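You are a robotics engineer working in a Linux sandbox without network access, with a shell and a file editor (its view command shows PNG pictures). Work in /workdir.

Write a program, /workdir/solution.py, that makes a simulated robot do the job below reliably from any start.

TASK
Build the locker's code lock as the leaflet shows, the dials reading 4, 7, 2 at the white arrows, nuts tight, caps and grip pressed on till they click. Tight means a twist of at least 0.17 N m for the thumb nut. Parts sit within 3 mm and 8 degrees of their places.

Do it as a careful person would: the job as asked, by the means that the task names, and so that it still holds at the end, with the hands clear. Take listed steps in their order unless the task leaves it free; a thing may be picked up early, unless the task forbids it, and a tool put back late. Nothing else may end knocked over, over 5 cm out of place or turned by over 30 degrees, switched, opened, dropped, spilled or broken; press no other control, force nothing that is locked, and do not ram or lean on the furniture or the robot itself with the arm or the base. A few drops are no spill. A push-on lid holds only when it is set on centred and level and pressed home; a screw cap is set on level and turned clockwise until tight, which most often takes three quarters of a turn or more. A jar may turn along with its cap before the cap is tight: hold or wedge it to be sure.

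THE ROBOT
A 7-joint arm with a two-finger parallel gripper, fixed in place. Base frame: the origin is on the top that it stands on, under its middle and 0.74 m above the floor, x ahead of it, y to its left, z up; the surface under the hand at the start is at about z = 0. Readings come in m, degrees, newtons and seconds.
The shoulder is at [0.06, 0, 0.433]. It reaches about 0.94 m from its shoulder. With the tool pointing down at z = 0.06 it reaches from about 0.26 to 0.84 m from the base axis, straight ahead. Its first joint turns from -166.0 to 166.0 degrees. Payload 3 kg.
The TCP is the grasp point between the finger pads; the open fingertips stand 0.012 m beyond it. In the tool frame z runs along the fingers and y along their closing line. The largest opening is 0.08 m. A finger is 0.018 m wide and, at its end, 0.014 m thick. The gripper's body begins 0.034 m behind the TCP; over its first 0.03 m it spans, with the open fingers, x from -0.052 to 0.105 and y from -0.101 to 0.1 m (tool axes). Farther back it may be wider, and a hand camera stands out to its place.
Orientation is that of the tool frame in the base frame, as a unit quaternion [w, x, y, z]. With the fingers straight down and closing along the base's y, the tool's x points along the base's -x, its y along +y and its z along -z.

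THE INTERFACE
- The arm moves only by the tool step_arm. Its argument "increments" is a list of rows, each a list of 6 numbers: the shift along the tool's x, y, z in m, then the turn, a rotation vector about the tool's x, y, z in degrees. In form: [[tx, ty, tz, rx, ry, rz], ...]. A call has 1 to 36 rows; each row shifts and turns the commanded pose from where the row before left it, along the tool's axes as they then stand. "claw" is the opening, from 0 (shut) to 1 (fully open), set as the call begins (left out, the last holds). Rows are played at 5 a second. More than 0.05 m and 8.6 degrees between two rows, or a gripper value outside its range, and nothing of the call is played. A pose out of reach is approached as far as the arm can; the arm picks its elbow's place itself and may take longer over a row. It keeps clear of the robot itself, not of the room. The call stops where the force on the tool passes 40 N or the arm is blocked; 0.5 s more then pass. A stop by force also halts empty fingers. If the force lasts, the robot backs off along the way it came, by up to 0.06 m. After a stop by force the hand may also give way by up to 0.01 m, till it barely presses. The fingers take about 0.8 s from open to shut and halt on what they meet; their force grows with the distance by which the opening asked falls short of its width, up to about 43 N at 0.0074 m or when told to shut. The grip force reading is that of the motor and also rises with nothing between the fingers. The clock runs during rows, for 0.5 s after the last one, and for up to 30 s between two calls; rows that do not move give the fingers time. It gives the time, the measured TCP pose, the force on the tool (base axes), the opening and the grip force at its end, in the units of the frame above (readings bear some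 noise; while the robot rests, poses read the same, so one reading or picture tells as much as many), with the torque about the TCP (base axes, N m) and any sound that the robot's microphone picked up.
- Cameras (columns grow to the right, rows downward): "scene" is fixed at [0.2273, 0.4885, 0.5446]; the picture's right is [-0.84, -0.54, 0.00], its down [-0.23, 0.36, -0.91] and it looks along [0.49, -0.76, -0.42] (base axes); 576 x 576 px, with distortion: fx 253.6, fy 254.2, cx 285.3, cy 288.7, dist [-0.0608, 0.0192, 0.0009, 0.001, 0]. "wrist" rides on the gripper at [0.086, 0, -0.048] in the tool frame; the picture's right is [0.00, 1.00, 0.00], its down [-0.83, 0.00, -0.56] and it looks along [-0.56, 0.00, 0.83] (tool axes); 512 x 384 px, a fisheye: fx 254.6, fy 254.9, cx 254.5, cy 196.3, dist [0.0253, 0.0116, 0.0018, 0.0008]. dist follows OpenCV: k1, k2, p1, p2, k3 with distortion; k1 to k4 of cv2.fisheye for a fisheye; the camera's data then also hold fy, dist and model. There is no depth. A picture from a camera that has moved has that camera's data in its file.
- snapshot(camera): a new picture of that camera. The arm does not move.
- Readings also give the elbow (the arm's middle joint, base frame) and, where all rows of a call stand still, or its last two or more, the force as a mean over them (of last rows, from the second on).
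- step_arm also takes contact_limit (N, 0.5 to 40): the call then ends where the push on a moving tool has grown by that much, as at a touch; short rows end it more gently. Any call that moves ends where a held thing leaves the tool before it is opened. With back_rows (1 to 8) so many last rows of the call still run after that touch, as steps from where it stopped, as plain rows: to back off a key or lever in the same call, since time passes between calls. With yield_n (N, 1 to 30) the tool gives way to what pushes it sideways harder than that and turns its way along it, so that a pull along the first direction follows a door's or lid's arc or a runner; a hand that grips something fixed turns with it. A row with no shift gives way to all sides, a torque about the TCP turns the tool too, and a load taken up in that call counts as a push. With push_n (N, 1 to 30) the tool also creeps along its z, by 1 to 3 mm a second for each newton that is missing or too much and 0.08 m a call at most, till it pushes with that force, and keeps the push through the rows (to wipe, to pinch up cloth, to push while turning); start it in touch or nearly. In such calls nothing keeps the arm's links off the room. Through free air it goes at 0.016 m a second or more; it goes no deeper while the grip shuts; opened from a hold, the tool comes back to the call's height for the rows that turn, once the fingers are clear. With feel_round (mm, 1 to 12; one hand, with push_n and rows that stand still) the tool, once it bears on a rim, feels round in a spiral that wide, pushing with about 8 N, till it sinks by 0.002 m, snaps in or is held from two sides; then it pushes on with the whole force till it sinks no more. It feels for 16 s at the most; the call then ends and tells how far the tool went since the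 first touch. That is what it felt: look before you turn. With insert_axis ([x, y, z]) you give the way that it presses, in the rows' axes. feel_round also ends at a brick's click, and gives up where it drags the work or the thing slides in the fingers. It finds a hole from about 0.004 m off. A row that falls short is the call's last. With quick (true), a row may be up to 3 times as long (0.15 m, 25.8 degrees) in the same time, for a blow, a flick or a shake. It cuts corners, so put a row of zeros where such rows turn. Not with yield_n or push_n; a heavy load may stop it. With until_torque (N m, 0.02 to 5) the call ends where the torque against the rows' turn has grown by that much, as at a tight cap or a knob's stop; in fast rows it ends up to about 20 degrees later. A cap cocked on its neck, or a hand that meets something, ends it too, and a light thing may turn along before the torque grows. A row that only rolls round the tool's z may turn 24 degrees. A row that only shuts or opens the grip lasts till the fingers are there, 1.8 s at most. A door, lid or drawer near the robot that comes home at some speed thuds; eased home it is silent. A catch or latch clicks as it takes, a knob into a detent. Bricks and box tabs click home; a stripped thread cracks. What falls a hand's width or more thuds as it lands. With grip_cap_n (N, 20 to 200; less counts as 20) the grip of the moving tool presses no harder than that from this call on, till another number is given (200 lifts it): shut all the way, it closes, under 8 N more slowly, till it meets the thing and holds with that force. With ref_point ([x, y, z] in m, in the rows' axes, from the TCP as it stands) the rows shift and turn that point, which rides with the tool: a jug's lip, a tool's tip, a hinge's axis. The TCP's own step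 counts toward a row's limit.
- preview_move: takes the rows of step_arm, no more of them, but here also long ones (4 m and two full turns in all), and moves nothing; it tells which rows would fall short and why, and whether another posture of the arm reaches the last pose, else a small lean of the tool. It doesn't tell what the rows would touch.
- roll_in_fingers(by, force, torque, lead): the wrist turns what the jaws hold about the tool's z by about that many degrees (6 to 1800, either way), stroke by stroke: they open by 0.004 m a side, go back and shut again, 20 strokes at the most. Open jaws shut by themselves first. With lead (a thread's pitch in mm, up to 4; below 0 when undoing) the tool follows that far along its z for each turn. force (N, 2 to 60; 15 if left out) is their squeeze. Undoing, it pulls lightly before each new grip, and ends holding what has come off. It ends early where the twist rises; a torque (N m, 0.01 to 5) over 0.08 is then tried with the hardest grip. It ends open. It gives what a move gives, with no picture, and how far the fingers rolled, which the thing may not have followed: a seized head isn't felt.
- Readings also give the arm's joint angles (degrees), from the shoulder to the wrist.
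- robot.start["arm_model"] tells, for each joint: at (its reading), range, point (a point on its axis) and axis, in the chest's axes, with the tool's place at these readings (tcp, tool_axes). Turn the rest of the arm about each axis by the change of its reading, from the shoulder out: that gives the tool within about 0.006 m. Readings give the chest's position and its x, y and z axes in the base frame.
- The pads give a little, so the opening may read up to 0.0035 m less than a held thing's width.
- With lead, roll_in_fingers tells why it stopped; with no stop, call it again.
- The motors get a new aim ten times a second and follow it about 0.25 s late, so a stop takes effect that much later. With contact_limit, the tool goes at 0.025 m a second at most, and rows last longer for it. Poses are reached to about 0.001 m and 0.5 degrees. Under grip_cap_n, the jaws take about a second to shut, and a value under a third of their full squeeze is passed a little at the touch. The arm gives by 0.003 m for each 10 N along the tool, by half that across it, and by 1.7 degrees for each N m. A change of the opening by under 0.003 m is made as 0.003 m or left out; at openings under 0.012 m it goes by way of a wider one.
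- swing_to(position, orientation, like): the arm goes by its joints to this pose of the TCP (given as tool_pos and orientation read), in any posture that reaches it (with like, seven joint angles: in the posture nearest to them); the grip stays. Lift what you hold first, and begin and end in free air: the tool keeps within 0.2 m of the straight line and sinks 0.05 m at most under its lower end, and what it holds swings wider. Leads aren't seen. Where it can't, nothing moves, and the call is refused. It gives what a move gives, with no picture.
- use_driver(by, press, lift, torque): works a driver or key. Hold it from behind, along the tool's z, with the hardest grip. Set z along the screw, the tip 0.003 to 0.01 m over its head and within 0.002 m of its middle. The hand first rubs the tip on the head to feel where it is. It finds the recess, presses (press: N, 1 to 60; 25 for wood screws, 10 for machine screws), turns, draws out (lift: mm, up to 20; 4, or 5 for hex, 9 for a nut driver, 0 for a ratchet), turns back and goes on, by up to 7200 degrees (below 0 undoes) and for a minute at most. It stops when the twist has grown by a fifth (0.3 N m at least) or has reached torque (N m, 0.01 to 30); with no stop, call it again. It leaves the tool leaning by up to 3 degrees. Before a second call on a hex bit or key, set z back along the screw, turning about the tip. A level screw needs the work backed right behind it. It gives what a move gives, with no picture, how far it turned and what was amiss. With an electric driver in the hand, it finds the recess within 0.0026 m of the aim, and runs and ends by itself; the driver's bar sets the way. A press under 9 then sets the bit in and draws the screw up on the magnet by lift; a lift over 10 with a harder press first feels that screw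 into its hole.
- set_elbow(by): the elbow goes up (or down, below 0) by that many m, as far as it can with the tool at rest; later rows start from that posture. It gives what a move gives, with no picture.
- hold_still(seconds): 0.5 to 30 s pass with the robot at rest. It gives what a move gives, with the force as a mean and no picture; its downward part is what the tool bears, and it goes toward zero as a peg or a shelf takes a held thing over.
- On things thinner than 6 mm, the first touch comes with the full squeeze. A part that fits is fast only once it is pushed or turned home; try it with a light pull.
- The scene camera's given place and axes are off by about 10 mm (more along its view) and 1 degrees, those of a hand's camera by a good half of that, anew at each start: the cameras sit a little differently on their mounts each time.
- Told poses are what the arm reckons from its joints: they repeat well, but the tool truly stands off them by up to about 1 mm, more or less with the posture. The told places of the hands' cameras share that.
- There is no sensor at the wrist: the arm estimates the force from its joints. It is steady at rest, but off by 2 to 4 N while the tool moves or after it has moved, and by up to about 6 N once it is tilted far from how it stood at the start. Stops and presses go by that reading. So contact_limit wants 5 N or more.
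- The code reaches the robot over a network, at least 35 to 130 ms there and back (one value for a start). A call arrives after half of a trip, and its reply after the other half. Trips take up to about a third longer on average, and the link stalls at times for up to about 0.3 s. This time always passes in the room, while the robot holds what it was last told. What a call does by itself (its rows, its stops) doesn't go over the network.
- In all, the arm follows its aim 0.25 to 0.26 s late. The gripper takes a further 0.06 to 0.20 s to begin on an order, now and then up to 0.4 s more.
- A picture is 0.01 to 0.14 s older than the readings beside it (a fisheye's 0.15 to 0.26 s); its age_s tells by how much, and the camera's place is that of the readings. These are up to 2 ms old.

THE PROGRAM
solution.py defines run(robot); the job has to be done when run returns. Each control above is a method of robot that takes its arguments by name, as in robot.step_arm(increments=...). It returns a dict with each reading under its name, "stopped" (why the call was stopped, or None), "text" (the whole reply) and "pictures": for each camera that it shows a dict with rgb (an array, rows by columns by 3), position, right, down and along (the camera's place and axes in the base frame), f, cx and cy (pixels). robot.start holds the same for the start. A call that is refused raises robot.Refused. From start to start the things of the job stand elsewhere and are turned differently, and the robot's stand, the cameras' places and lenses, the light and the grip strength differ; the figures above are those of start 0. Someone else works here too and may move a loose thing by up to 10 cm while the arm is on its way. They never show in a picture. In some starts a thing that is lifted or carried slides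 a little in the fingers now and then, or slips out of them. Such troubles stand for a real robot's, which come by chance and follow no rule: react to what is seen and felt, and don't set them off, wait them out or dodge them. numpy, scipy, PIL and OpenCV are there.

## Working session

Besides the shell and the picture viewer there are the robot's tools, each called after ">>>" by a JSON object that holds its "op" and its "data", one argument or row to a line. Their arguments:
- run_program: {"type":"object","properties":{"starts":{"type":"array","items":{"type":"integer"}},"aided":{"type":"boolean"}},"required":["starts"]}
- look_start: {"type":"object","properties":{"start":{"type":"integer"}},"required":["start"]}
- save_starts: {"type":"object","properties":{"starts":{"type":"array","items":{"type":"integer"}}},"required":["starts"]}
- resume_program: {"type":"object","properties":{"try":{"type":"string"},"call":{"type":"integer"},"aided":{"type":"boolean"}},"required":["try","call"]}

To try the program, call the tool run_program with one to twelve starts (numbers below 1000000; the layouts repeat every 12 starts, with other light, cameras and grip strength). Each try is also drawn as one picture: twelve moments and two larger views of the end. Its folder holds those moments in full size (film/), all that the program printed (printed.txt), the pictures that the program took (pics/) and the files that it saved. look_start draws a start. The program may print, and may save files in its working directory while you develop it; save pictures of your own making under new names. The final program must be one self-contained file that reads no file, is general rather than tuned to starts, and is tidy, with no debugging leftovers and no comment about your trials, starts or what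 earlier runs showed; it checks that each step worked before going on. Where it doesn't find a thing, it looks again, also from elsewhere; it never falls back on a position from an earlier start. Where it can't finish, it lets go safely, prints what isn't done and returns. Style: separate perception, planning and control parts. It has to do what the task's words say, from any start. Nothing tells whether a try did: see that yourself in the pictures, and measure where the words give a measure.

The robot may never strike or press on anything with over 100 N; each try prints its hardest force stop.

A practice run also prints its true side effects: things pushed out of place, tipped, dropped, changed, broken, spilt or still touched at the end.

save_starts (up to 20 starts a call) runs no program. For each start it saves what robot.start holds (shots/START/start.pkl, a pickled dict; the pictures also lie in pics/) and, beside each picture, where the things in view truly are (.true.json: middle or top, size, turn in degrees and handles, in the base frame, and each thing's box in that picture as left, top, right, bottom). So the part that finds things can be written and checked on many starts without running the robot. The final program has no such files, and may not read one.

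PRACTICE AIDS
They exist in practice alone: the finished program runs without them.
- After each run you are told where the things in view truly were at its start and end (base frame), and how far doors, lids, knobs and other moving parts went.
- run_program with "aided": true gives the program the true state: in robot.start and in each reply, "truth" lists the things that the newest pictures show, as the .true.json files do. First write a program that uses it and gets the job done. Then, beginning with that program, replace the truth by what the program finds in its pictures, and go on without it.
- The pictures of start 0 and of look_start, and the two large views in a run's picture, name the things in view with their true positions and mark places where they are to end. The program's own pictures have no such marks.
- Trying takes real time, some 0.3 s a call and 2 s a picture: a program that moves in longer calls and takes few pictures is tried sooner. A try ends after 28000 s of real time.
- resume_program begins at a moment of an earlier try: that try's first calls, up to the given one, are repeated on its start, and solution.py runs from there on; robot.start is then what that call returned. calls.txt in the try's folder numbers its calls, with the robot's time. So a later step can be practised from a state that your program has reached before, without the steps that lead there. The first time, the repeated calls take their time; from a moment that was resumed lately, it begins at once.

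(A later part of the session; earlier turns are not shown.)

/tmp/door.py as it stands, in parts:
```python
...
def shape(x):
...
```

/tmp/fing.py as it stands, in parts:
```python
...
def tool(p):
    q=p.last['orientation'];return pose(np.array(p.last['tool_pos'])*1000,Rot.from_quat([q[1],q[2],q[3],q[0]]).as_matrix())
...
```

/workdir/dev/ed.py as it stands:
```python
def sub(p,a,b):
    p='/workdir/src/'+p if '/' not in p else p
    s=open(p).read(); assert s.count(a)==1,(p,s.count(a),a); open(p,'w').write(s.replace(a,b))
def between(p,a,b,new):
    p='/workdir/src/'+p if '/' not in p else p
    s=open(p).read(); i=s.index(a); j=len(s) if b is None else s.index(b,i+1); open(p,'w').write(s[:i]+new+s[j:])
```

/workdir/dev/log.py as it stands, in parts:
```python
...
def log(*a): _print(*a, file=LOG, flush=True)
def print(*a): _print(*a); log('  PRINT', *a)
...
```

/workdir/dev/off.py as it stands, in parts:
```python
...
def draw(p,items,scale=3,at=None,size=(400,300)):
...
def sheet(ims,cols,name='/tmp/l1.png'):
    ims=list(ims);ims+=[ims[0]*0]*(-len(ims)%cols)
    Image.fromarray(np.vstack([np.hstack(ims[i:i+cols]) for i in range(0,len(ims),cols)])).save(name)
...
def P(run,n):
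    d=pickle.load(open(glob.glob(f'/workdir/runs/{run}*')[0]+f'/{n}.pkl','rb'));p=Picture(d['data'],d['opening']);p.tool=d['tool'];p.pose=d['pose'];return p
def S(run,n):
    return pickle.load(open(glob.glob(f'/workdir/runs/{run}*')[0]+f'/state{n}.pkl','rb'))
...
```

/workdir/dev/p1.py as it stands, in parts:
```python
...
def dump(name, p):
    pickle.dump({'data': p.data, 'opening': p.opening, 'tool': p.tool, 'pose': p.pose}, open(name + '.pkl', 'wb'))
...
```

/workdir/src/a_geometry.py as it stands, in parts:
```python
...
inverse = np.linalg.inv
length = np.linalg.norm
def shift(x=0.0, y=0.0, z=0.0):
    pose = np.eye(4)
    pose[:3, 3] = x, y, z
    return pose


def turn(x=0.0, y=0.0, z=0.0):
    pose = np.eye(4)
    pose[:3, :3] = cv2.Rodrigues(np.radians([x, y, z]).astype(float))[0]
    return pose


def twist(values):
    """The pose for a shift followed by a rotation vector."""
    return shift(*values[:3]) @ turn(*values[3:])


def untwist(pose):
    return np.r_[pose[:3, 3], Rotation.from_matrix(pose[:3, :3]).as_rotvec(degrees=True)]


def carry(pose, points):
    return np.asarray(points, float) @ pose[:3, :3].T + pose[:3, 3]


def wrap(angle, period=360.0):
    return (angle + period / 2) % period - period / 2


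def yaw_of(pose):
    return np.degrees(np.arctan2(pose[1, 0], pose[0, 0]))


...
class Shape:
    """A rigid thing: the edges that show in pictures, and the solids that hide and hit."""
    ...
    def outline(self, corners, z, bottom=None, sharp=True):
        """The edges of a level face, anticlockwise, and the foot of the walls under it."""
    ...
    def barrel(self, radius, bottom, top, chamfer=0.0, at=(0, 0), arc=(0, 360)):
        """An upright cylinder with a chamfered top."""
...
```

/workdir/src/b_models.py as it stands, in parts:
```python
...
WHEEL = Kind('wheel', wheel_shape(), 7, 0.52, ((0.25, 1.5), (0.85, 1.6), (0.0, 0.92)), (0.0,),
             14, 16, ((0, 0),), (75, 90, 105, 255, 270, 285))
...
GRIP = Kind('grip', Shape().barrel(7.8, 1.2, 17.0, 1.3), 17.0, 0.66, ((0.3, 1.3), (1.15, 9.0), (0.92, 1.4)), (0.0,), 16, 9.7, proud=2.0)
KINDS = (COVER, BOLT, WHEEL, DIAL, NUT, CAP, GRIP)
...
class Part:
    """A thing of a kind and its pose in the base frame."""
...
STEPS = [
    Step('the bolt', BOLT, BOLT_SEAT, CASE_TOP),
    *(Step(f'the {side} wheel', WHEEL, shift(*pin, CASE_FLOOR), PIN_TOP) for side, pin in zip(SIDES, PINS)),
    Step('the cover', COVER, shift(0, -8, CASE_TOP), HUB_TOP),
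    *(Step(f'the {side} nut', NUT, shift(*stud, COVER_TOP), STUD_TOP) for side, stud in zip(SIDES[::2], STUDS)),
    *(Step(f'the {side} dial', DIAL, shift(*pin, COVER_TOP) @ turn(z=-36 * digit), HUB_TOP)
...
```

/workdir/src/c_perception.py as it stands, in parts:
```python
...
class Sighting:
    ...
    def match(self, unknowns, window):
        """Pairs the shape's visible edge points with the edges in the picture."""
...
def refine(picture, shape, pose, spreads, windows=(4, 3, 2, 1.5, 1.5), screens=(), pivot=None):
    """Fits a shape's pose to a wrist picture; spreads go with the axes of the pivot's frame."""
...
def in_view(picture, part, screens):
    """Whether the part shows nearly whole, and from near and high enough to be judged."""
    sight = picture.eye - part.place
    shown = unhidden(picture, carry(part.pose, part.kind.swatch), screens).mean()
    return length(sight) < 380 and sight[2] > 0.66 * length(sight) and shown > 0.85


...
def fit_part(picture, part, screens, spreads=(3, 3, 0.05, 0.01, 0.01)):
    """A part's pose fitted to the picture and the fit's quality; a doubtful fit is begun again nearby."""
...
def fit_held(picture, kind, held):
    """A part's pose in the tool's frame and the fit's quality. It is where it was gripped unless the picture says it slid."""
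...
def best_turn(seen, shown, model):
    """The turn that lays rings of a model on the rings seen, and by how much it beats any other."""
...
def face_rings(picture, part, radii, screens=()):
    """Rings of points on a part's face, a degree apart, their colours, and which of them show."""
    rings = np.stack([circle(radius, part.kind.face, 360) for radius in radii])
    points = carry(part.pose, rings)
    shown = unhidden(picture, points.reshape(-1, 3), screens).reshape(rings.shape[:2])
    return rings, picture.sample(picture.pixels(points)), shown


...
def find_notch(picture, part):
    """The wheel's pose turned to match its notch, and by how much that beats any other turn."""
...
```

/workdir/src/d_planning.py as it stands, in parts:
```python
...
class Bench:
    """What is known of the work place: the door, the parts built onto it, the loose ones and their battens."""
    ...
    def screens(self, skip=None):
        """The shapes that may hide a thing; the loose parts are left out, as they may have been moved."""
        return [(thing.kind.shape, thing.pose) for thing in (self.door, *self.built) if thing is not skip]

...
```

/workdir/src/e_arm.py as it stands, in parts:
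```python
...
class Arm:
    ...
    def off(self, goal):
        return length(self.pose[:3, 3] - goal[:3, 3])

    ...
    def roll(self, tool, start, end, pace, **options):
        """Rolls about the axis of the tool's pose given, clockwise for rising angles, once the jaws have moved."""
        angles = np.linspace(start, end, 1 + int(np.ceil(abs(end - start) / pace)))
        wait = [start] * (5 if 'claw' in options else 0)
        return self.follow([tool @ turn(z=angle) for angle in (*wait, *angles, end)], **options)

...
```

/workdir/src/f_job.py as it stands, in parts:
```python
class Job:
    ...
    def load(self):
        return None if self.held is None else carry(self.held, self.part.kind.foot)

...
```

```bash
cd /workdir && cat > dev/heldtest.py <<'EOF'
exec(open('/workdir/dev/off.py').read())
import re
from multiprocessing import Pool
def cases(pat):
    for d in sorted(glob.glob('/workdir/runs/%s*'%pat)):
        run=d.split('/')[-1]; lines=open(d+'/log.txt').read().splitlines(); step=0
        for i,l in enumerate(lines):
            if l.startswith('STEP'): step=int(l.split()[1])
            m=re.match(r'  pic (\d+) aim',l)
            if m and i+1<len(lines) and lines[i+1].startswith('    held') and not STEPS[step].kind.long:
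                v=lines[i+1].split(); yield run,step,int(m[1]),[float(x) for x in v[1:4]],[float(x) for x in v[5:11]],float(v[-1])
def one(c):
    run,step,n,h,ch,q=c; p=P(run,'p%d'%n); st=S(run,step); k=STEPS[step].kind
    goal=st[3]@STEPS[step].seat
    held=inverse(p.tool)@goal; held[:3,3]=h
    R=turn(x=180); yaw=yaw_of(inverse(R)@held); held=shift(*h)@R@turn(z=yaw)
    T,q2=fit_held(p,k,held)
    q0=refine(p,k.shape,p.tool@held,(0.15,0.15,0.15,0.1,0.2,0.001 if k.round else 1),pivot=p.tool)[1]
    e=untwist(T@inverse(held))
    return c,e,q2,q0
if __name__=='__main__':
    cs=[c for pat in sys.argv[1:] for c in cases(pat)]
    with Pool(8) as pool:
        for c,e,q2,q0 in pool.map(one,cs):
            if max(abs(np.array(c[4][:5])))>0.55 or abs(e[:5]).max()>0.55: print(c[0],STEPS[c[1]].name,c[2],'old',np.array(c[4])[[0,2,4]],c[5],'new',e[[0,2,4]].round(1),'q %.2f (still %.2f)'%(q2,q0))
    print(len(cs))
EOF
nproc
cat > /tmp/e.py <<'EOF'
exec(open('/workdir/dev/ed.py').read())
between('c_perception.py','def fit_held','def guess_long','''def fit_held(picture, kind, held):
    """A part's pose in the tool's frame and the fit's quality; it may have sunk or swung between the pads."""
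    pads = picture.tool @ shift(z=6)
    gripped = inverse(pads) @ picture.tool @ held

    def fit(sunk, swung, freedom):
        spreads = (0.12, 0.15, 0.15 * freedom, 0.1, 0.2 * freedom, 0.001 if kind.round else 1)
        return refine(picture, kind.shape, pads @ shift(z=sunk) @ turn(y=swung) @ gripped, spreads, pivot=pads)

    pose, quality = fit(0, 0, 1)
    slides = itertools.product((0, 3, 6, 9), (0, -10, 10)) if quality < kind.least + 0.1 else [(0, 0)]
    slid, better = max((fit(*slide, 15) for slide in slides), key=lambda found: found[1])
    if better > quality + 0.08:
        pose, quality = slid, better
    return inverse(picture.tool) @ pose, quality


''')
EOF
python3 /tmp/e.py; OMP_NUM_THREADS=1 python3 dev/heldtest.py 023 024 025 026 028
```

```text
2
023_start28 the right wheel 26 old [ 0.2 -0.9 -4.9] 0.69 new [ 0.6 -1.2 -5.8] q 0.68 (still 0.34)
023_start28 the left nut 34 old [-0.1 -0.2 -0.1] 0.92 new [ 0.1  0.7 -0.9] q 0.95 (still 0.89)
023_start28 the left dial 59 old [0.3 0.3 0. ] 0.63 new [-0.   1.4  1.4] q 0.80 (still 0.64)
023_start28 the left dial 62 old [ 0.  -0.  -0.1] 0.63 new [-0.2  0.7  1.5] q 0.74 (still 0.60)
023_start28 the left dial 65 old [0.3 0.3 0. ] 0.62 new [-0.1  1.4  1.5] q 0.78 (still 0.48)
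023_start28 the middle dial 68 old [-0.1 -0.1 -0. ] 0.64 new [-0.2  0.7  1.9] q 0.74 (still 0.55)
023_start28 the middle dial 74 old [-0.2 -0.2  0. ] 0.67 new [-0.3  0.4  2.3] q 0.73 (still 0.53)
023_start28 the right dial 77 old [ 0.2  0.2 -0. ] 0.64 new [-0.   1.4  1.3] q 0.80 (still 0.60)
023_start28 the right dial 80 old [ 1.4 -0.5 -0.1] 0.69 new [-0.   1.4  0.8] q 0.77 (still 0.68)
023_start28 the right dial 83 old [ 0.1  0.  -0.1] 0.66 new [-0.1  0.9  0.9] q 0.77 (still 0.69)
023_start28 the left cap 86 old [-0.6 -0.1  1.3] 0.95 new [-0.   0.7  0.2] q 0.96 (still 0.81)
023_start28 the left cap 89 old [-0.8 -0.1  1.6] 0.9 new [0.1 0.2 0. ] q 0.82 (still 0.84)
023_start28 the left cap 92 old [-2.3  0.6 -0.1] 0.92 new [0. 0. 0.] q 0.91 (still 0.91)
023_start28 the middle cap 95 old [-2.5  0.9 -0.6] 0.98 new [0.  0.1 0. ] q 0.91 (still 0.90)
023_start28 the middle cap 98 old [-2.5  1.  -0.6] 0.99 new [0.  0.1 0. ] q 0.88 (still 0.88)
023_start28 the middle cap 101 old [-2.5  1.1 -0.4] 0.99 new [-0.1  0.5  1.2] q 0.96 (still 0.85)
023_start28 the right cap 104 old [-0.8 -0.2  1.2] 0.93 new [0.1 0.2 0. ] q 0.89 (still 0.89)
023_start28 the right cap 107 old [-1.1 -0.3  1.7] 0.94 new [0.  0.1 0. ] q 0.87 (still 0.88)
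023_start28 the right cap 110 old [-0.7  1.7  0.9] 0.95 new [-0.   2.4  0.2] q 0.94 (still 0.09)
023_start28 the grip 113 old [ 2.3 -0.8 -1.3] 0.84 new [-1.   1.4  9.4] q 0.73 (still 0.34)
023_start28 the grip 116 old [ 0.6 -1.1  1.2] 0.88 new [-1.   0.2  8.8] q 0.72 (still 0.59)
023_start28 the grip 119 old [ 0.6 -1.4  0.7] 0.89 new [ 0. -0.  0.] q 0.66 (still 0.66)
023_start30 the left wheel 24 old [-0.7  9.5  0.3] 0.71 new [-1.5 10.   1.2] q 0.73 (still 0.35)
023_start30 the left nut 40 old [-0.1 -0.1 -0. ] 0.92 new [0.2 0.6 0. ] q 0.88 (still 0.89)
023_start30 the left dial 50 old [-0.2 -0.3 -0.1] 0.7 new [-0.2  0.3  1.4] q 0.79 (still 0.66)
023_start30 the middle dial 54 old [-0.2 -0.2 -0. ] 0.63 new [ 0.3  0.6 -0.1] q 0.61 (still 0.63)
023_start30 the right dial 58 old [ 0.3  0.2 -0.2] 0.64 new [-0.1  1.2  1. ] q 0.80 (still 0.60)
023_start30 the left cap 62 old [-0.6 -0.4  0.3] 0.89 new [0.1 0.2 0. ] q 0.89 (still 0.89)
023_start30 the middle cap 68 old [-0.2 -0.7  0.1] 0.67 new [ 0.1  0.1 -0. ] q 0.59 (still 0.59)
023_start30 the right cap 72 old [-0.5 -0.3  0. ] 0.89 new [ 0.1  0.5 -0.8] q 0.89 (still 0.82)
023_start30 the grip 76 old [ 0.1 -1.1 -0.1] 0.93 new [ 0. -0.  0.] q 0.81 (still 0.82)
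023_start32 the left nut 35 old [-0. -0. -0.] 0.82 new [ 0.   1.  -0.2] q 0.83 (still 0.71)
023_start32 the right nut 42 old [0.1 0.2 0. ] 0.87 new [0.  1.3 0.3] q 0.82 (still 0.25)
023_start32 the left dial 46 old [ 1.5 -0.7 -0.8] 0.69 new [0.2 0.6 0.1] q 0.58 (still 0.60)
023_start32 the middle dial 52 old [-0.1 -0.1 -0. ] 0.54 new [-0.2  0.5  1.9] q 0.67 (still 0.57)
023_start32 the right dial 58 old [ 2.2 -0.9  0.4] 0.64 new [-0.   1.4  0.5] q 0.70 (still 0.60)
023_start32 the right dial 59 old [-0.3 -0.4 -0. ] 0.61 new [-0.3  0.2  2.1] q 0.66 (still 0.47)
023_start32 the left cap 65 old [-0. -0.  0.] 0.81 new [ 0.1  1.  -0.5] q 0.86 (still 0.23)
023_start32 the middle cap 69 old [-0.8 -0.1 -0.1] 0.91 new [0.1 0.2 0. ] q 0.83 (still 0.81)
023_start35 the right wheel 25 old [-0.4 -0.4 -2.3] 0.7 new [ 0.4 -0.8 -4. ] q 0.68 (still 0.61)
023_start35 the right nut 40 old [-0.6 -0.2 -0.3] 0.84 new [0.1 0.3 0. ] q 0.84 (still 0.85)
023_start35 the left dial 44 old [-0.2 -0.3  0.2] 0.63 new [0.2 0.6 0.1] q 0.61 (still 0.61)
023_start37 the left nut 33 old [-0.1 -0.  -0. ] 0.9 new [-0.  1. -0.] q 0.95 (still 0.85)
023_start37 the left dial 42 old [-0.2 -0.3 -0.2] 0.64 new [-0.2  0.2  1.5] q 0.77 (still 0.64)
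023_start37 the middle dial 46 old [ 0.3  0.3 -0.3] 0.62 new [-0.1  1.   1. ] q 0.73 (still 0.65)
026_start28 the middle wheel 31 old [ 0.1  0.3 -0. ] 0.64 new [ 0.1  0.8 -1. ] q 0.68 (still 0.58)
026_start28 the right wheel 35 old [ 0.3 -1.4  0. ] 0.67 new [-0.  -1.2  0.4] q 0.64 (still 0.49)
028_start40 the middle dial 55 old [ 1.3 -0.5  1.1] 0.78 new [0.1 0.2 0.2] q 0.68 (still 0.69)
028_start40 the left cap 63 old [-0.  -0.1 -0. ] 0.77 new [ 0.3  0.2 -2.8] q 0.87 (still 0.77)
028_start40 the middle cap 67 old [-0.1 -0.6 -0.1] 0.87 new [-0.  -0.6  0. ] q 0.88 (still 0.74)
028_start40 the grip 77 old [  2.5  -0.3 -11.3] 0.91 new [ 0.9  0.2 -8.5] q 0.91 (still 0.65)
028_start44 the left wheel 20 old [-0.3 -0.3 -0.1] 0.57 new [ 0.3 -0.8 -3.6] q 0.63 (still 0.56)
028_start44 the right wheel 28 old [-2.9  2.1 -0.6] 0.62 new [-0.   0.8  0.7] q 0.59 (still 0.46)
028_start44 the right nut 53 old [0.2 5.2 1.8] 0.87 new [-0.   5.4  1.3] q 0.85 (still 0.19)
028_start44 the middle dial 68 old [-0.  -0.  -9.6] 0.63 new [ 0.9 -0.7 -9. ] q 0.62 (still 0.39)
028_start44 the left cap 80 old [-0.7  0.   0. ] 0.91 new [-0.1 -0.2 -0. ] q 0.81 (still 0.82)
028_start44 the right cap 88 old [-0.1  1.3  0.2] 0.93 new [-0.   1.2  0.3] q 0.92 (still 0.10)
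028_start44 the grip 94 old [-2.4  0.8  0.9] 0.96 new [ 1.   0.3 -9.7] q 0.91 (still 0.48)
028_start45 the right wheel 27 old [ 0.6 -1.4 -0.8] 0.67 new [-0.1 -1.   0.8] q 0.62 (still 0.47)
028_start45 the middle dial 61 old [ 2.9 -1.5  1. ] 0.78 new [ 0.1  0.1 -0.1] q 0.65 (still 0.65)
028_start45 the right cap 79 old [ 0.3 -0.6 -1.9] 0.79 new [ 0.2 -0.6 -2. ] q 0.83 (still 0.59)
028_start45 the grip 83 old [-0.4 -0.3 -1. ] 0.97 new [ 0.2 -0.7 -2.1] q 0.95 (still 0.50)
113
```

```bash
cd /workdir && for s in 40 44 45; do echo == $s; awk '/STEP 13/,/STEP [0-9] /' runs/028_start$s/log.txt | head -32 | cut -c1-150; done
cat > /tmp/v.py <<'EOF'
exec(open('/workdir/dev/off.py').read())
ims=[]
for run,n,h,chs in (('028_start40',77,(0.2,0,21.6),[(0,0,0),(2.5,-0.3,-11.3)]),('028_start44',94,(-0.3,0,21.5),[(0,0,0),(-2.4,.8,.9),(1,.3,-9.7)]),('028_start45',83,(0,0,21.5),[(0,0,0)])):
    p=P(run,'p%d'%n); held=shift(*h)@turn(x=180)
    for x,z,pi in chs:
        ims.append(draw(p,[(GRIP.shape,p.tool@twist((x,0,z,0,pi,0))@held)],5,carry(p.tool,(0,0,12)),(400,400)))
sheet(ims,3)
EOF
python3 /tmp/v.py
```

```text
== 40
STEP 13 the grip call~472 t 1069.4
  pic 75 inspect c474 J 75 67 13 65 -33 55 -63
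  pic 76 grasp c476 J 61 69 20 69 -26 47 -77
    fit fit_standing 0.0 -0.1 0.2 0.0 -0.0 0.0 q 0.85
    sink 6.0 err -0.2 -0.2 -0.2 F 0.2 -0.4 1.4 
  pic 77 aim c482 J 58 29 5 141 -14 11 -27
    held 0.2 0.0 21.6 change 2.5 0.0 -0.3 -0.0 -11.3 0.0 q 0.91
    see_door -0.1 0.2 -0.2 -0.0 0.0 -0.0 q 0.94
    post 0.9 1.1 -0.0 -0.0 0.0 -0.0
    sink 6.0 err -0.2 0.1 12.7 F -1.1 0.8 -0.5 stop
    sink 12.0 err -0.2 0.1 12.7 F -0.9 1.5 -1.0 stop
    sink 6.0 err 0.5 -0.2 12.7 F -0.7 1.5 0.0 stop
    sink 6.0 err 0.0 0.2 12.5 F 0.0 0.8 0.0 stop
    sink 6.0 err 0.2 -0.4 12.5 F 0.0 0.4 1.3 stop
    sink 6.0 err -0.4 -0.3 12.4 F 0.2 1.4 0.8 stop
    sink 6.0 err 0.1 0.5 3.8 F 1.1 1.1 1.8 stop
    sink 6.0 err 0.6 -0.1 4.2 F 0.2 0.5 4.9 stop
    push 18.0 {} 0.2 0.2 -0.4 F -1.5 -3.4 18.2
    !! t1126 None ['heard: snap'] op 0.0 at 249.7 417.5 81.9
    push 30.0 {} -0.4 -0.3 -0.9 F -2.8 -9.3 30.1
    !! t1127 stopped in row 2: the force on the tool passed its limit at 40 N (the readings are from after the stop); the commanded pose is now the me
  pic 78 see_seated c508 J 56 25 8 141 -14 15 -27
    see_door -0.1 -0.1 -0.0 -0.0 0.0 0.0 q 0.96
    fit see_seated -0.3 0.3 1.3 0.0 0.0 -0.0 q 0.86
    fit see_seated -0.3 0.3 0.5 0.0 0.0 -0.0 q 0.85
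    fit see_seated -0.2 0.3 -0.5 0.0 0.0 -0.0 q 0.85
STEP 7 the left dial call~508 t 1130.4
== 44
STEP 13 the grip call~710 t 1501.6
  pic 90 inspect c714 J 26 70 -7 59 -11 48 -92
  pic 91 grasp c718 J 20 73 -7 63 -3 30 -147
    fit fit_standing 0.0 -0.1 0.6 0.0 -0.0 -0.0 q 0.79
    sink 6.0 err 0.1 -0.7 0.0 F 0.3 1.6 0.3 
    sink 6.0 err -0.7 -0.4 3.2 F 0.4 2.0 0.1 stop
  pic 92 inspect c732 J 14 57 -7 82 -4 53 -35
  pic 93 grasp c734 J 3 49 -1 106 1 24 -46
    fit fit_standing 0.1 -0.0 0.1 0.0 0.0 0.0 q 0.92
    sink 6.0 err -0.1 -0.3 -0.1 F 0.6 1.7 1.5 
  pic 94 aim c740 J 15 32 4 133 -10 14 -50
    held -0.3 -0.0 21.5 change -2.4 0.0 0.8 -0.0 0.9 -0.0 q 0.96
    see_door -0.1 -0.3 -0.1 0.0 -0.0 -0.0 q 0.86
    post 0.3 1.7 -0.0 -0.0 0.0 0.0
    sink 6.0 err 0.4 0.0 11.2 F 0.4 3.3 0.0 stop
    sink 12.0 err 0.7 0.1 11.1 F -0.4 1.1 0.3 stop
    sink 6.0 err -0.4 -0.3 11.0 F 0.5 2.1 -0.3 stop
    sink 6.0 err -0.4 0.2 10.9 F -0.1 2.4 -0.3 stop
    sink 6.0 err 0.6 -0.0 10.6 F -1.3 1.9 -0.4 stop
    sink 6.0 err -0.2 0.1 10.5 F -1.6 2.4 -2.1 stop
    sink 6.0 err -0.1 -0.3 2.2 F -1.3 1.4 3.2 stop
    sink 6.0 err 0.8 0.1 4.7 F 0.4 1.4 1.0 stop
    !! t1591 None ['heard: snap'] op 0.0 at 531.4 175.1 82.3
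    push 18.0 {} 0.4 0.1 -1.3 F -4.8 -0.7 18.4
  pic 95 see_seated c765 J 14 28 6 134 -9 19 -50
    see_door -0.2 0.1 -0.2 0.0 -0.0 -0.0 q 0.90
    fit see_seated -0.2 -0.9 0.0 -0.0 -0.0 -0.0 q 0.85
    fit see_seated -0.1 -0.8 -0.8 -0.0 -0.0 -0.0 q 0.85
    fit see_seated -0.1 -0.8 -1.8 -0.0 -0.0 -0.0 q 0.84
STEP 7 the left dial call~765 t 1595.2
== 45
STEP 13 the grip call~581 t 1354.7
  pic 81 inspect c585 J 76 68 12 62 -29 60 -47
  pic 82 grasp c587 J 60 63 19 80 -26 41 -61
    fit fit_standing 0.1 -0.1 0.5 0.0 0.0 -0.0 q 0.92
    sink 6.0 err -0.9 0.7 -0.1 F -0.7 0.4 1.2 
  pic 83 aim c594 J 55 27 5 146 -21 7 -24
    held 1.3 0.0 21.7 change -0.4 -0.0 -0.3 0.0 -1.0 -0.0 q 0.97
    see_door -0.1 -0.0 -0.2 -0.0 0.0 -0.0 q 0.94
    post 1.1 0.5 -0.0 -0.0 0.0 -0.0
    sink 6.0 err -0.0 -0.1 12.3 F -0.1 1.3 0.9 stop
    sink 12.0 err 0.5 -0.1 12.3 F 0.6 1.4 1.2 stop
    sink 6.0 err -0.4 -0.3 3.5 F 0.4 0.4 6.5 stop
    sink 6.0 err 0.4 -0.3 4.6 F 0.4 1.0 1.7 stop
    push 18.0 {} 0.2 1.1 -0.6 F -0.6 -2.6 19.6
    !! t1403 None ['heard: snap'] op 0.0 at 246.3 385.4 82.5
    push 30.0 {} 0.0 -0.4 -0.9 F 0.1 -6.7 29.0
    !! t1404 stopped in row 2: the force on the tool passed its limit at 40 N (the readings are from after the stop); the commanded pose is now the me
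  pic 84 see_seated c612 J 51 22 11 146 -19 12 -26
    see_door -0.2 -0.0 -0.1 -0.0 0.0 0.0 q 0.95
    fit see_seated -0.7 -1.4 0.6 0.0 0.0 0.0 q 0.84
    fit see_seated -0.6 -1.4 -0.4 0.0 0.0 0.0 q 0.83
    fit see_seated -0.5 -1.3 -1.2 0.0 0.0 0.0 q 0.82
STEP 7 the left dial call~612 t 1407.1
```

View /tmp/l1.png

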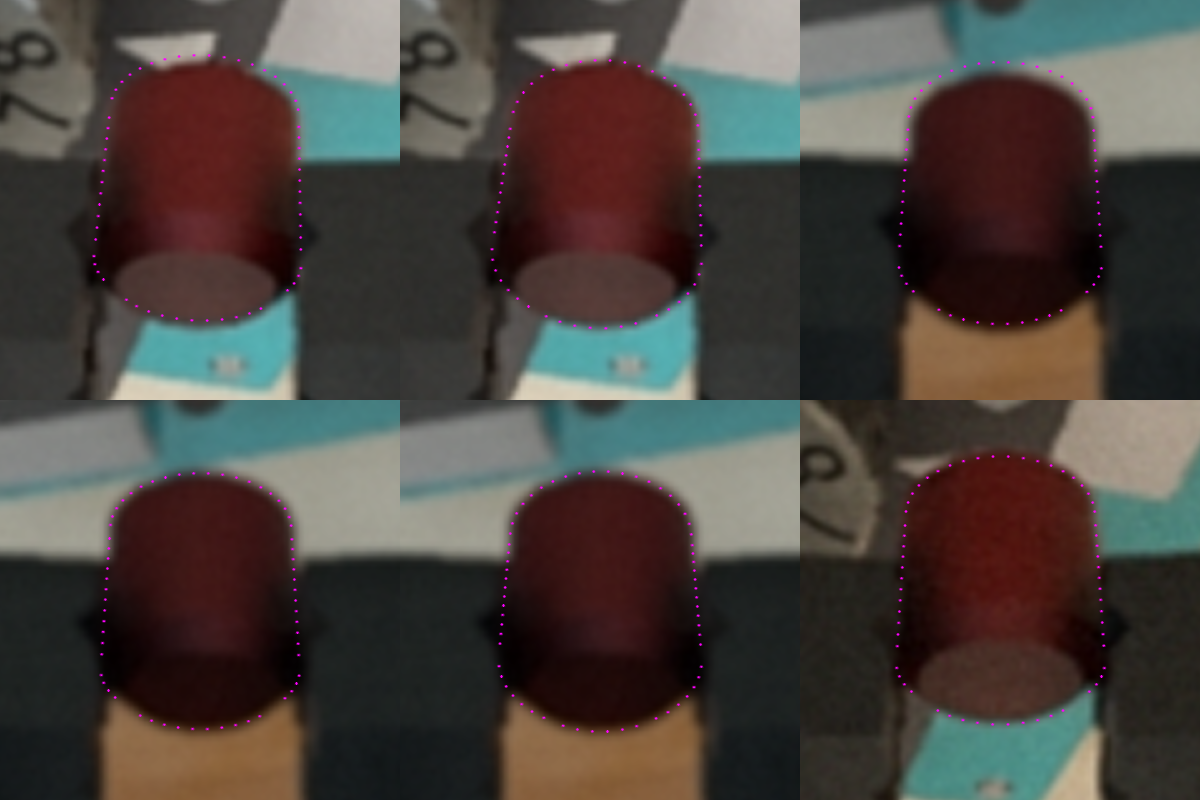

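```bash
cd /workdir && cat > /tmp/e.py <<'EOF'
exec(open('/workdir/dev/ed.py').read())
between('c_perception.py','def fit_held','def guess_long','''def fit_held(picture, kind, held):
    """A part's pose in the tool's frame and the fit's quality. It may have sunk between the pads or, seldom, swung."""
    pads = picture.tool @ shift(z=6)
    gripped = inverse(pads) @ picture.tool @ held

    def best(depths, swings):
        spreads = (0.12, 0.15, 2 if any(depths) else 0.15, 0.1, 3 if any(swings) else 0.2, 0.001 if kind.round else 1)
        return max((refine(picture, kind.shape, pads @ shift(z=depth) @ turn(y=swing) @ gripped, spreads, pivot=pads)
                    for depth in depths for swing in swings), key=lambda fit: fit[1])

    pose, quality = best([0], [0])
    for swings, enough in (([0], 0.9), ([0, -10, 10], kind.least)):
        if quality < enough:
            pose, quality = max((pose, quality), best([0, 3, 6, 9], swings), key=lambda fit: fit[1] + 0.08 * (fit[0] is pose))
    return inverse(picture.tool) @ pose, quality


''')
EOF
python3 /tmp/e.py; sed -i 's/Pool(8)/Pool(2)/' dev/heldtest.py; OMP_NUM_THREADS=1 python3 dev/heldtest.py 023_start30 023_start28 026 028 | grep -v 'new \[ *-\?0\.[0-9]\? \+-\?0\.[0-6]\? \+-\?0\.'
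```

```text
023_start30 the left wheel 24 old [-0.7  9.5  0.3] 0.71 new [-0.1  9.1 -0. ] q 0.66 (still 0.35)
023_start30 the right dial 58 old [ 0.3  0.2 -0.2] 0.64 new [-0.1  1.2  0.3] q 0.74 (still 0.60)
023_start28 the right wheel 26 old [ 0.2 -0.9 -4.9] 0.69 new [-0.1 -1.4 -0.1] q 0.53 (still 0.34)
023_start28 the left dial 59 old [0.3 0.3 0. ] 0.63 new [-0.   1.5  0.2] q 0.74 (still 0.64)
023_start28 the left dial 65 old [0.3 0.3 0. ] 0.62 new [-0.1  1.5  0.3] q 0.69 (still 0.48)
023_start28 the middle dial 74 old [-0.2 -0.2  0. ] 0.67 new [-0.3  0.4  2.2] q 0.74 (still 0.53)
023_start28 the right dial 77 old [ 0.2  0.2 -0. ] 0.64 new [-0.   1.5  0.2] q 0.74 (still 0.60)
023_start28 the right dial 80 old [ 1.4 -0.5 -0.1] 0.69 new [0.  1.4 0.1] q 0.75 (still 0.68)
023_start28 the left cap 86 old [-0.6 -0.1  1.3] 0.95 new [-0.   0.7  0. ] q 0.95 (still 0.81)
023_start28 the right cap 110 old [-0.7  1.7  0.9] 0.95 new [-0.   2.4  0. ] q 0.94 (still 0.09)
023_start28 the grip 113 old [ 2.3 -0.8 -1.3] 0.84 new [-1.   1.5  9.1] q 0.73 (still 0.34)
023_start28 the grip 116 old [ 0.6 -1.1  1.2] 0.88 new [-0.9 -0.   8.8] q 0.71 (still 0.59)
026_start28 the middle wheel 31 old [ 0.1  0.3 -0. ] 0.64 new [-0.   0.8 -0. ] q 0.67 (still 0.58)
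026_start28 the right wheel 35 old [ 0.3 -1.4  0. ] 0.67 new [ 0.  -1.2  0. ] q 0.64 (still 0.49)
028_start40 the grip 77 old [  2.5  -0.3 -11.3] 0.91 new [-0.  -0.7 -0. ] q 0.82 (still 0.65)
028_start44 the right wheel 28 old [-2.9  2.1 -0.6] 0.62 new [0.  0.9 0. ] q 0.59 (still 0.46)
028_start44 the right nut 53 old [0.2 5.2 1.8] 0.87 new [-0.   5.5  0.1] q 0.79 (still 0.19)
028_start44 the middle dial 68 old [-0.  -0.  -9.6] 0.63 new [ 0.9 -0.7 -9. ] q 0.62 (still 0.39)
028_start44 the right cap 88 old [-0.1  1.3  0.2] 0.93 new [-0.   1.2  0. ] q 0.92 (still 0.10)
028_start44 the grip 94 old [-2.4  0.8  0.9] 0.96 new [-0.  -1.1 -0. ] q 0.73 (still 0.48)
028_start45 the right wheel 27 old [ 0.6 -1.4 -0.8] 0.67 new [ 0.  -1.1  0. ] q 0.62 (still 0.47)
028_start45 the grip 83 old [-0.4 -0.3 -1. ] 0.97 new [-0.  -0.8 -0. ] q 0.92 (still 0.50)
89
```

```bash
cd /workdir && cat > dev/notch.py <<'EOF'
exec(open('/workdir/dev/off.py').read())
import re
def cases(pat):
    for d in sorted(glob.glob('/workdir/runs/%s*'%pat)):
        run=d.split('/')[-1]; lines=open(d+'/log.txt').read().splitlines(); step=0
        for i,l in enumerate(lines):
            if l.startswith('STEP'): step=int(l.split()[1])
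            m=re.match(r'  pic (\d+) (inspect|see_seated)',l)
            if m and STEPS[step].kind is WHEEL: yield run,step,int(m[1]),m[2]
ALL={k.name:k for k in KINDS}
out=[]
for pat in sys.argv[1:]:
  for run,step,n,what in cases(pat):
    p=P(run,'p%d'%n); st=S(run,step); b=Bench(st[2]); b.door.pose=st[3]; b.built=[Part(ALL[k],T) for k,T in st[5]]
    if what=='inspect':
        parts=[Part(WHEEL,T) for k,T in st[4] if k=='wheel']
    else: parts=[Part(WHEEL,st[3]@STEPS[step].seat)]
    for part in parts:
        if not in_view(p,part,b.screens()) or length((p.eye-part.place)[:2])>60: continue
        T,q=fit_part(p,part,b.screens())
        if q>0.4: out.append((run,n,what,T,b.screens()))
pickle.dump([(r,n,w,T) for r,n,w,T,s in out],open('/workdir/dev/notch.pkl','wb')); print(len(out))
EOF
OMP_NUM_THREADS=1 python3 dev/notch.py 021 023 026 028
cat > /tmp/v.py <<'EOF'
exec(open('/workdir/dev/off.py').read())
cs=pickle.load(open('/workdir/dev/notch.pkl','rb')); res=[]
for r,n,w,T in cs:
    p=P(r,'p%d'%n); T2,m=find_notch(p,Part(WHEEL,T)); res.append((m,r,n,w,T,T2))
res.sort(key=lambda t:t[0]); ims=[]
print([round(r[0],2) for r in res])
for m,r,n,w,T,T2 in res[:20]:
    p=P(r,'p%d'%n); im=draw(p,[],3,carry(T,(0,0,7)),(280,280)); cv2.putText(im,'%s %d %.2f'%(r[-2:],n,m),(3,15),0,.5,(255,255,0),1); ims.append(im)
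sheet(ims,5)
EOF
python3 /tmp/v.py
```

```text
96
[np.float64(0.03), np.float64(0.05), np.float64(0.06), np.float64(0.07), np.float64(0.11), np.float64(0.11), np.float64(0.13), np.float64(0.18), np.float64(0.21), np.float64(0.22), np.float64(0.24), np.float64(0.26), np.float64(0.26), np.float64(0.26), np.float64(0.27), np.float64(0.28), np.float64(0.28), np.float64(0.29), np.float64(0.31), np.float64(0.31), np.float64(0.32), np.float64(0.33), np.float64(0.33), np.float64(0.35), np.float64(0.35), np.float64(0.35), np.float64(0.36), np.float64(0.38), np.float64(0.38), np.float64(0.38), np.float64(0.39), np.float64(0.4), np.float64(0.4), np.float64(0.42), np.float64(0.44), np.float64(0.45), np.float64(0.45), np.float64(0.45), np.float64(0.46), np.float64(0.46), np.float64(0.47), np.float64(0.47), np.float64(0.47), np.float64(0.47), np.float64(0.47), np.float64(0.48), np.float64(0.48), np.float64(0.48), np.float64(0.48), np.float64(0.48), np.float64(0.48), np.float64(0.48), np.float64(0.48), np.float64(0.49), np.float64(0.49), np.float64(0.49), np.float64(0.49), np.float64(0.49), np.float64(0.49), np.float64(0.49), np.float64(0.49), np.float64(0.49), np.float64(0.49), np.float64(0.5), np.float64(0.5), np.float64(0.5), np.float64(0.51), np.float64(0.51), np.float64(0.51), np.float64(0.51), np.float64(0.51), np.float64(0.52), np.float64(0.52), np.float64(0.52), np.float64(0.52), np.float64(0.52), np.float64(0.53), np.float64(0.53), np.float64(0.53), np.float64(0.53), np.float64(0.54), np.float64(0.54), np.float64(0.55), np.float64(0.55), np.float64(0.55), np.float64(0.55), np.float64(0.56), np.float64(0.56), np.float64(0.56), np.float64(0.56), np.float64(0.56), np.float64(0.57), np.float64(0.57), np.float64(0.57), np.float64(0.58), np.float64(0.58)]
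```

View /tmp/l1.png

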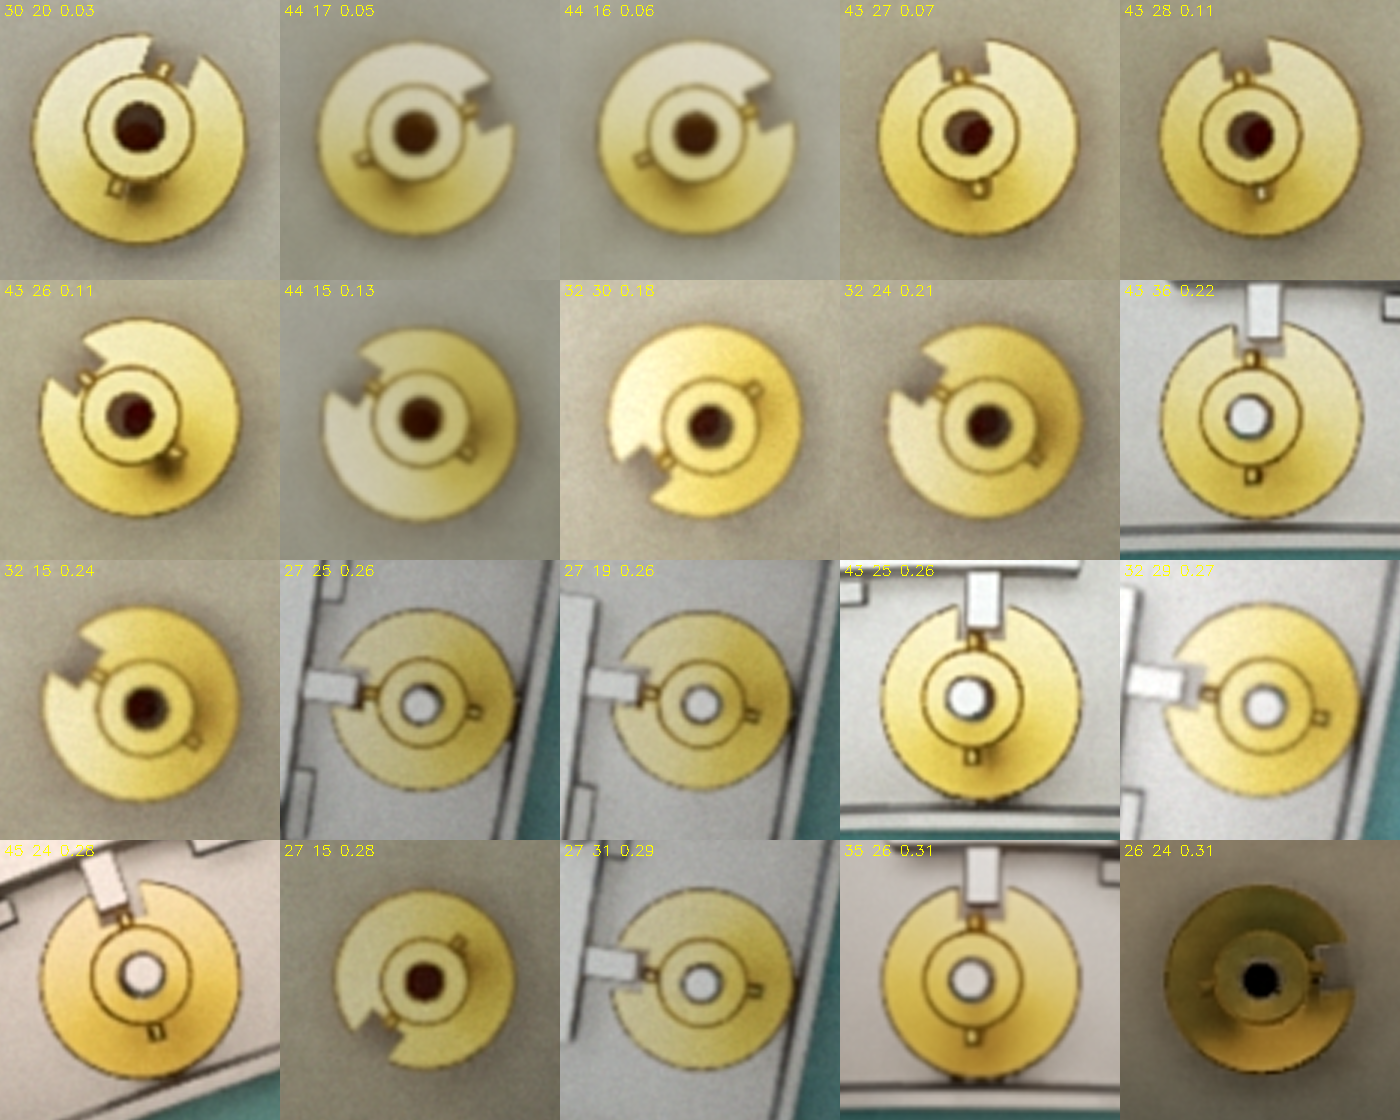

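```bash
cd /workdir && cat > /tmp/v.py <<'EOF'
exec(open('/workdir/dev/off.py').read())
from scipy.ndimage import median_filter
def new(picture, part):
    hub = Shape().barrel(8, 8, WHEEL.height), part.pose
    rings, colours, shown = face_rings(picture, part, np.arange(11.5, 15.6, 0.5), [hub])
    odd = length(colours - median_filter(colours, (1, 101, 1), mode='wrap'), axis=2)
    notch = 1.0 * ((abs(rings[..., 0]) < 4.1) & (rings[..., 1] < 0))
    yaw, margin = best_turn(np.minimum(odd, np.percentile(odd, 94)), shown, notch - cv2.blur(notch, (41, 1), borderType=cv2.BORDER_REPLICATE))
    return part.pose @ turn(z=yaw), margin
cs=pickle.load(open('/workdir/dev/notch.pkl','rb')); res=[]
N=Shape(0.6).outline([(-4.1, -16.5), (-4.1, -10), (4.1, -10), (4.1, -16.5)], 7).barrel(17, 0, 7, arc=(-75, 255)).barrel(7, 7, 33, 0.8)
for r,n,w,T in cs:
    p=P(r,'p%d'%n); T2,m=find_notch(p,Part(WHEEL,T)); T3,m3=new(p,Part(WHEEL,T))
    T4,q=refine(p,N,T3,(.3,.3,.05,.01,.01,3),(2,1.5,1.5))
    res.append((m3,m,r,n,w,wrap(yaw_of(T3)-yaw_of(T2)),wrap(yaw_of(T4)-yaw_of(T3)),T,T3))
res.sort(key=lambda t:t[0])
for r in res[:12]: print('%.2f %.2f'%r[:2],*r[2:5],'%.1f %.1f'%r[5:7])
for w in ('inspect','see_seated'):
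    a=np.array([r[5:7] for r in res if r[4]==w and abs(r[5])<20]); print(w,len(a),a.mean(0),a.std(0),abs(a).max(0)); print(a.T.round(0))
print([(r[2],r[3],r[0],r[1]) for r in res if abs(r[5])>=20])
EOF
python3 /tmp/v.py
```

```text
0.05 0.33 023_start35 23 inspect 2.0 -1.4
0.05 0.40 028_start44 26 inspect 1.0 -2.4
0.06 0.50 028_start43 29 inspect -133.0 -0.9
0.08 0.53 028_start45 25 inspect -2.0 1.6
0.12 0.31 021_start26 24 inspect 2.0 -1.0
0.16 0.47 023_start30 30 inspect 0.0 0.4
0.20 0.26 021_start27 19 see_seated 2.0 -0.0
0.21 0.48 028_start44 21 see_seated 1.0 -0.7
0.24 0.38 028_start43 33 inspect -1.0 -0.2
0.26 0.38 028_start40 27 see_seated 0.0 0.6
0.26 0.44 021_start26 27 see_seated -1.0 0.9
0.27 0.26 028_start43 25 see_seated 0.0 0.7
inspect 50 [ 0.28 -0.24] [1.   0.76] [2.   2.39]
[[ 2.  1. -2.  2.  0. -1.  1. -1.  1.  1.  0.  1.  1.  0.  1. -1.  2.  1. -1.  1.  1.  2. -1.  0.  1.  0. -1.  0.  0. -1. -1.  2.  1.  2.  0.  0.  1. -1.  0.
   1.  0.  0. -1. -1.  0.  0.  0.  1.  0.  0.]
 [-1. -2.  2. -1.  0. -0. -2.  0. -0. -0. -0. -0. -0. -1. -0.  1. -1. -1.  1. -1. -0. -1.  1.  0. -0. -0.  1. -0. -0.  1.  1. -1. -0. -1.  1. -0. -0.  0. -0.
  -2.  0.  1.  0. -0. -0. -1.  0. -1.  0. -1.]]
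see_seated 45 [ 0.11 -0.04] [0.92 0.71] [2.   1.59]
[[ 2.  1.  0. -1.  0.  0. -2.  0.  1.  1.  2.  0.  2.  0.  0.  2.  0.  0.  0.  0.  1.  1.  0. -1.  0. -1. -1.  0.  0.  1. -1. -1. -1.  0. -1.  1.  0.  0.  0.
   1.  0.  1. -1.  0. -1.]
 [-0. -1.  1.  1.  1. -0.  1.  0.  0. -1.  0.  0. -1. -1. -1. -0. -0.  0. -0. -0. -0. -2. -0.  1. -0.  0.  0.  0. -1. -1.  1.  1.  1.  1.  0.  0.  0. -1. -0.
  -1. -0. -1.  1. -1. -1.]]
[('028_start43', 29, np.float64(0.05662184588077809), np.float64(0.4983824457044437))]
```

```bash
cd /workdir && cat > /tmp/v.py <<'EOF'
exec(open('/workdir/dev/off.py').read())
def cues(picture, part):
    hub = Shape().barrel(8, 8, WHEEL.height), part.pose
    rings, colours, shown = face_rings(picture, part, np.arange(11.5, 15.6, 0.5), [hub])
    notch = 1.0 * ((abs(rings[..., 0]) < 4.1) & (rings[..., 1] < 0))
    def steps(a,k=3): return np.roll(a,-k,1)-np.roll(a,k,1)
    out=[]
    for k in (2,4):
        g=length(steps(colours,k),axis=2); out.append(best_turn(g,shown,abs(steps(notch,k))))
    yellow = np.log(np.maximum(colours[..., :2].mean(2) - colours[..., 2], 0) + 0.15 * colours.mean())
    out.append(best_turn(-yellow, shown, notch - cv2.blur(notch, (41, 1), borderType=cv2.BORDER_REPLICATE)))
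    out.append(best_turn(-steps(yellow,3), shown, steps(notch,3)))
    # each pixel's step, signed so that less yellow or darker counts as into the notch
    g=steps(colours,3); out.append(best_turn(-np.sign(g[...,:2].mean(2)-g[...,2])*length(g,axis=2), shown, steps(notch,3)))
    return out
cs=pickle.load(open('/workdir/dev/notch.pkl','rb')); res=[]
for r,n,w,T in cs:
    p=P(r,'p%d'%n); res.append(cues(p,Part(WHEEL,T)))
res=np.array(res)
for i in range(res.shape[1]):
    d=wrap(res[:,i,0]-res[:,2,0]); print(i,np.sort(res[:,i,1])[:10],'diff',np.sort(abs(d))[-8:])
EOF
python3 /tmp/v.py
```

```text
0 [0.21 0.21 0.22 0.22 0.23 0.23 0.23 0.24 0.24 0.26] diff [1. 1. 1. 1. 1. 2. 2. 2.]
1 [0.22 0.23 0.24 0.24 0.25 0.27 0.29 0.3  0.31 0.31] diff [1. 1. 1. 1. 2. 2. 2. 2.]
2 [0.03 0.05 0.06 0.07 0.11 0.11 0.13 0.18 0.21 0.22] diff [0. 0. 0. 0. 0. 0. 0. 0.]
3 [0.2  0.24 0.25 0.26 0.37 0.4  0.44 0.44 0.52 0.53] diff [1. 1. 1. 1. 1. 1. 1. 1.]
4 [0.03 0.24 0.27 0.35 0.38 0.4  0.4  0.4  0.4  0.41] diff [1. 1. 1. 1. 2. 2. 2. 2.]
```

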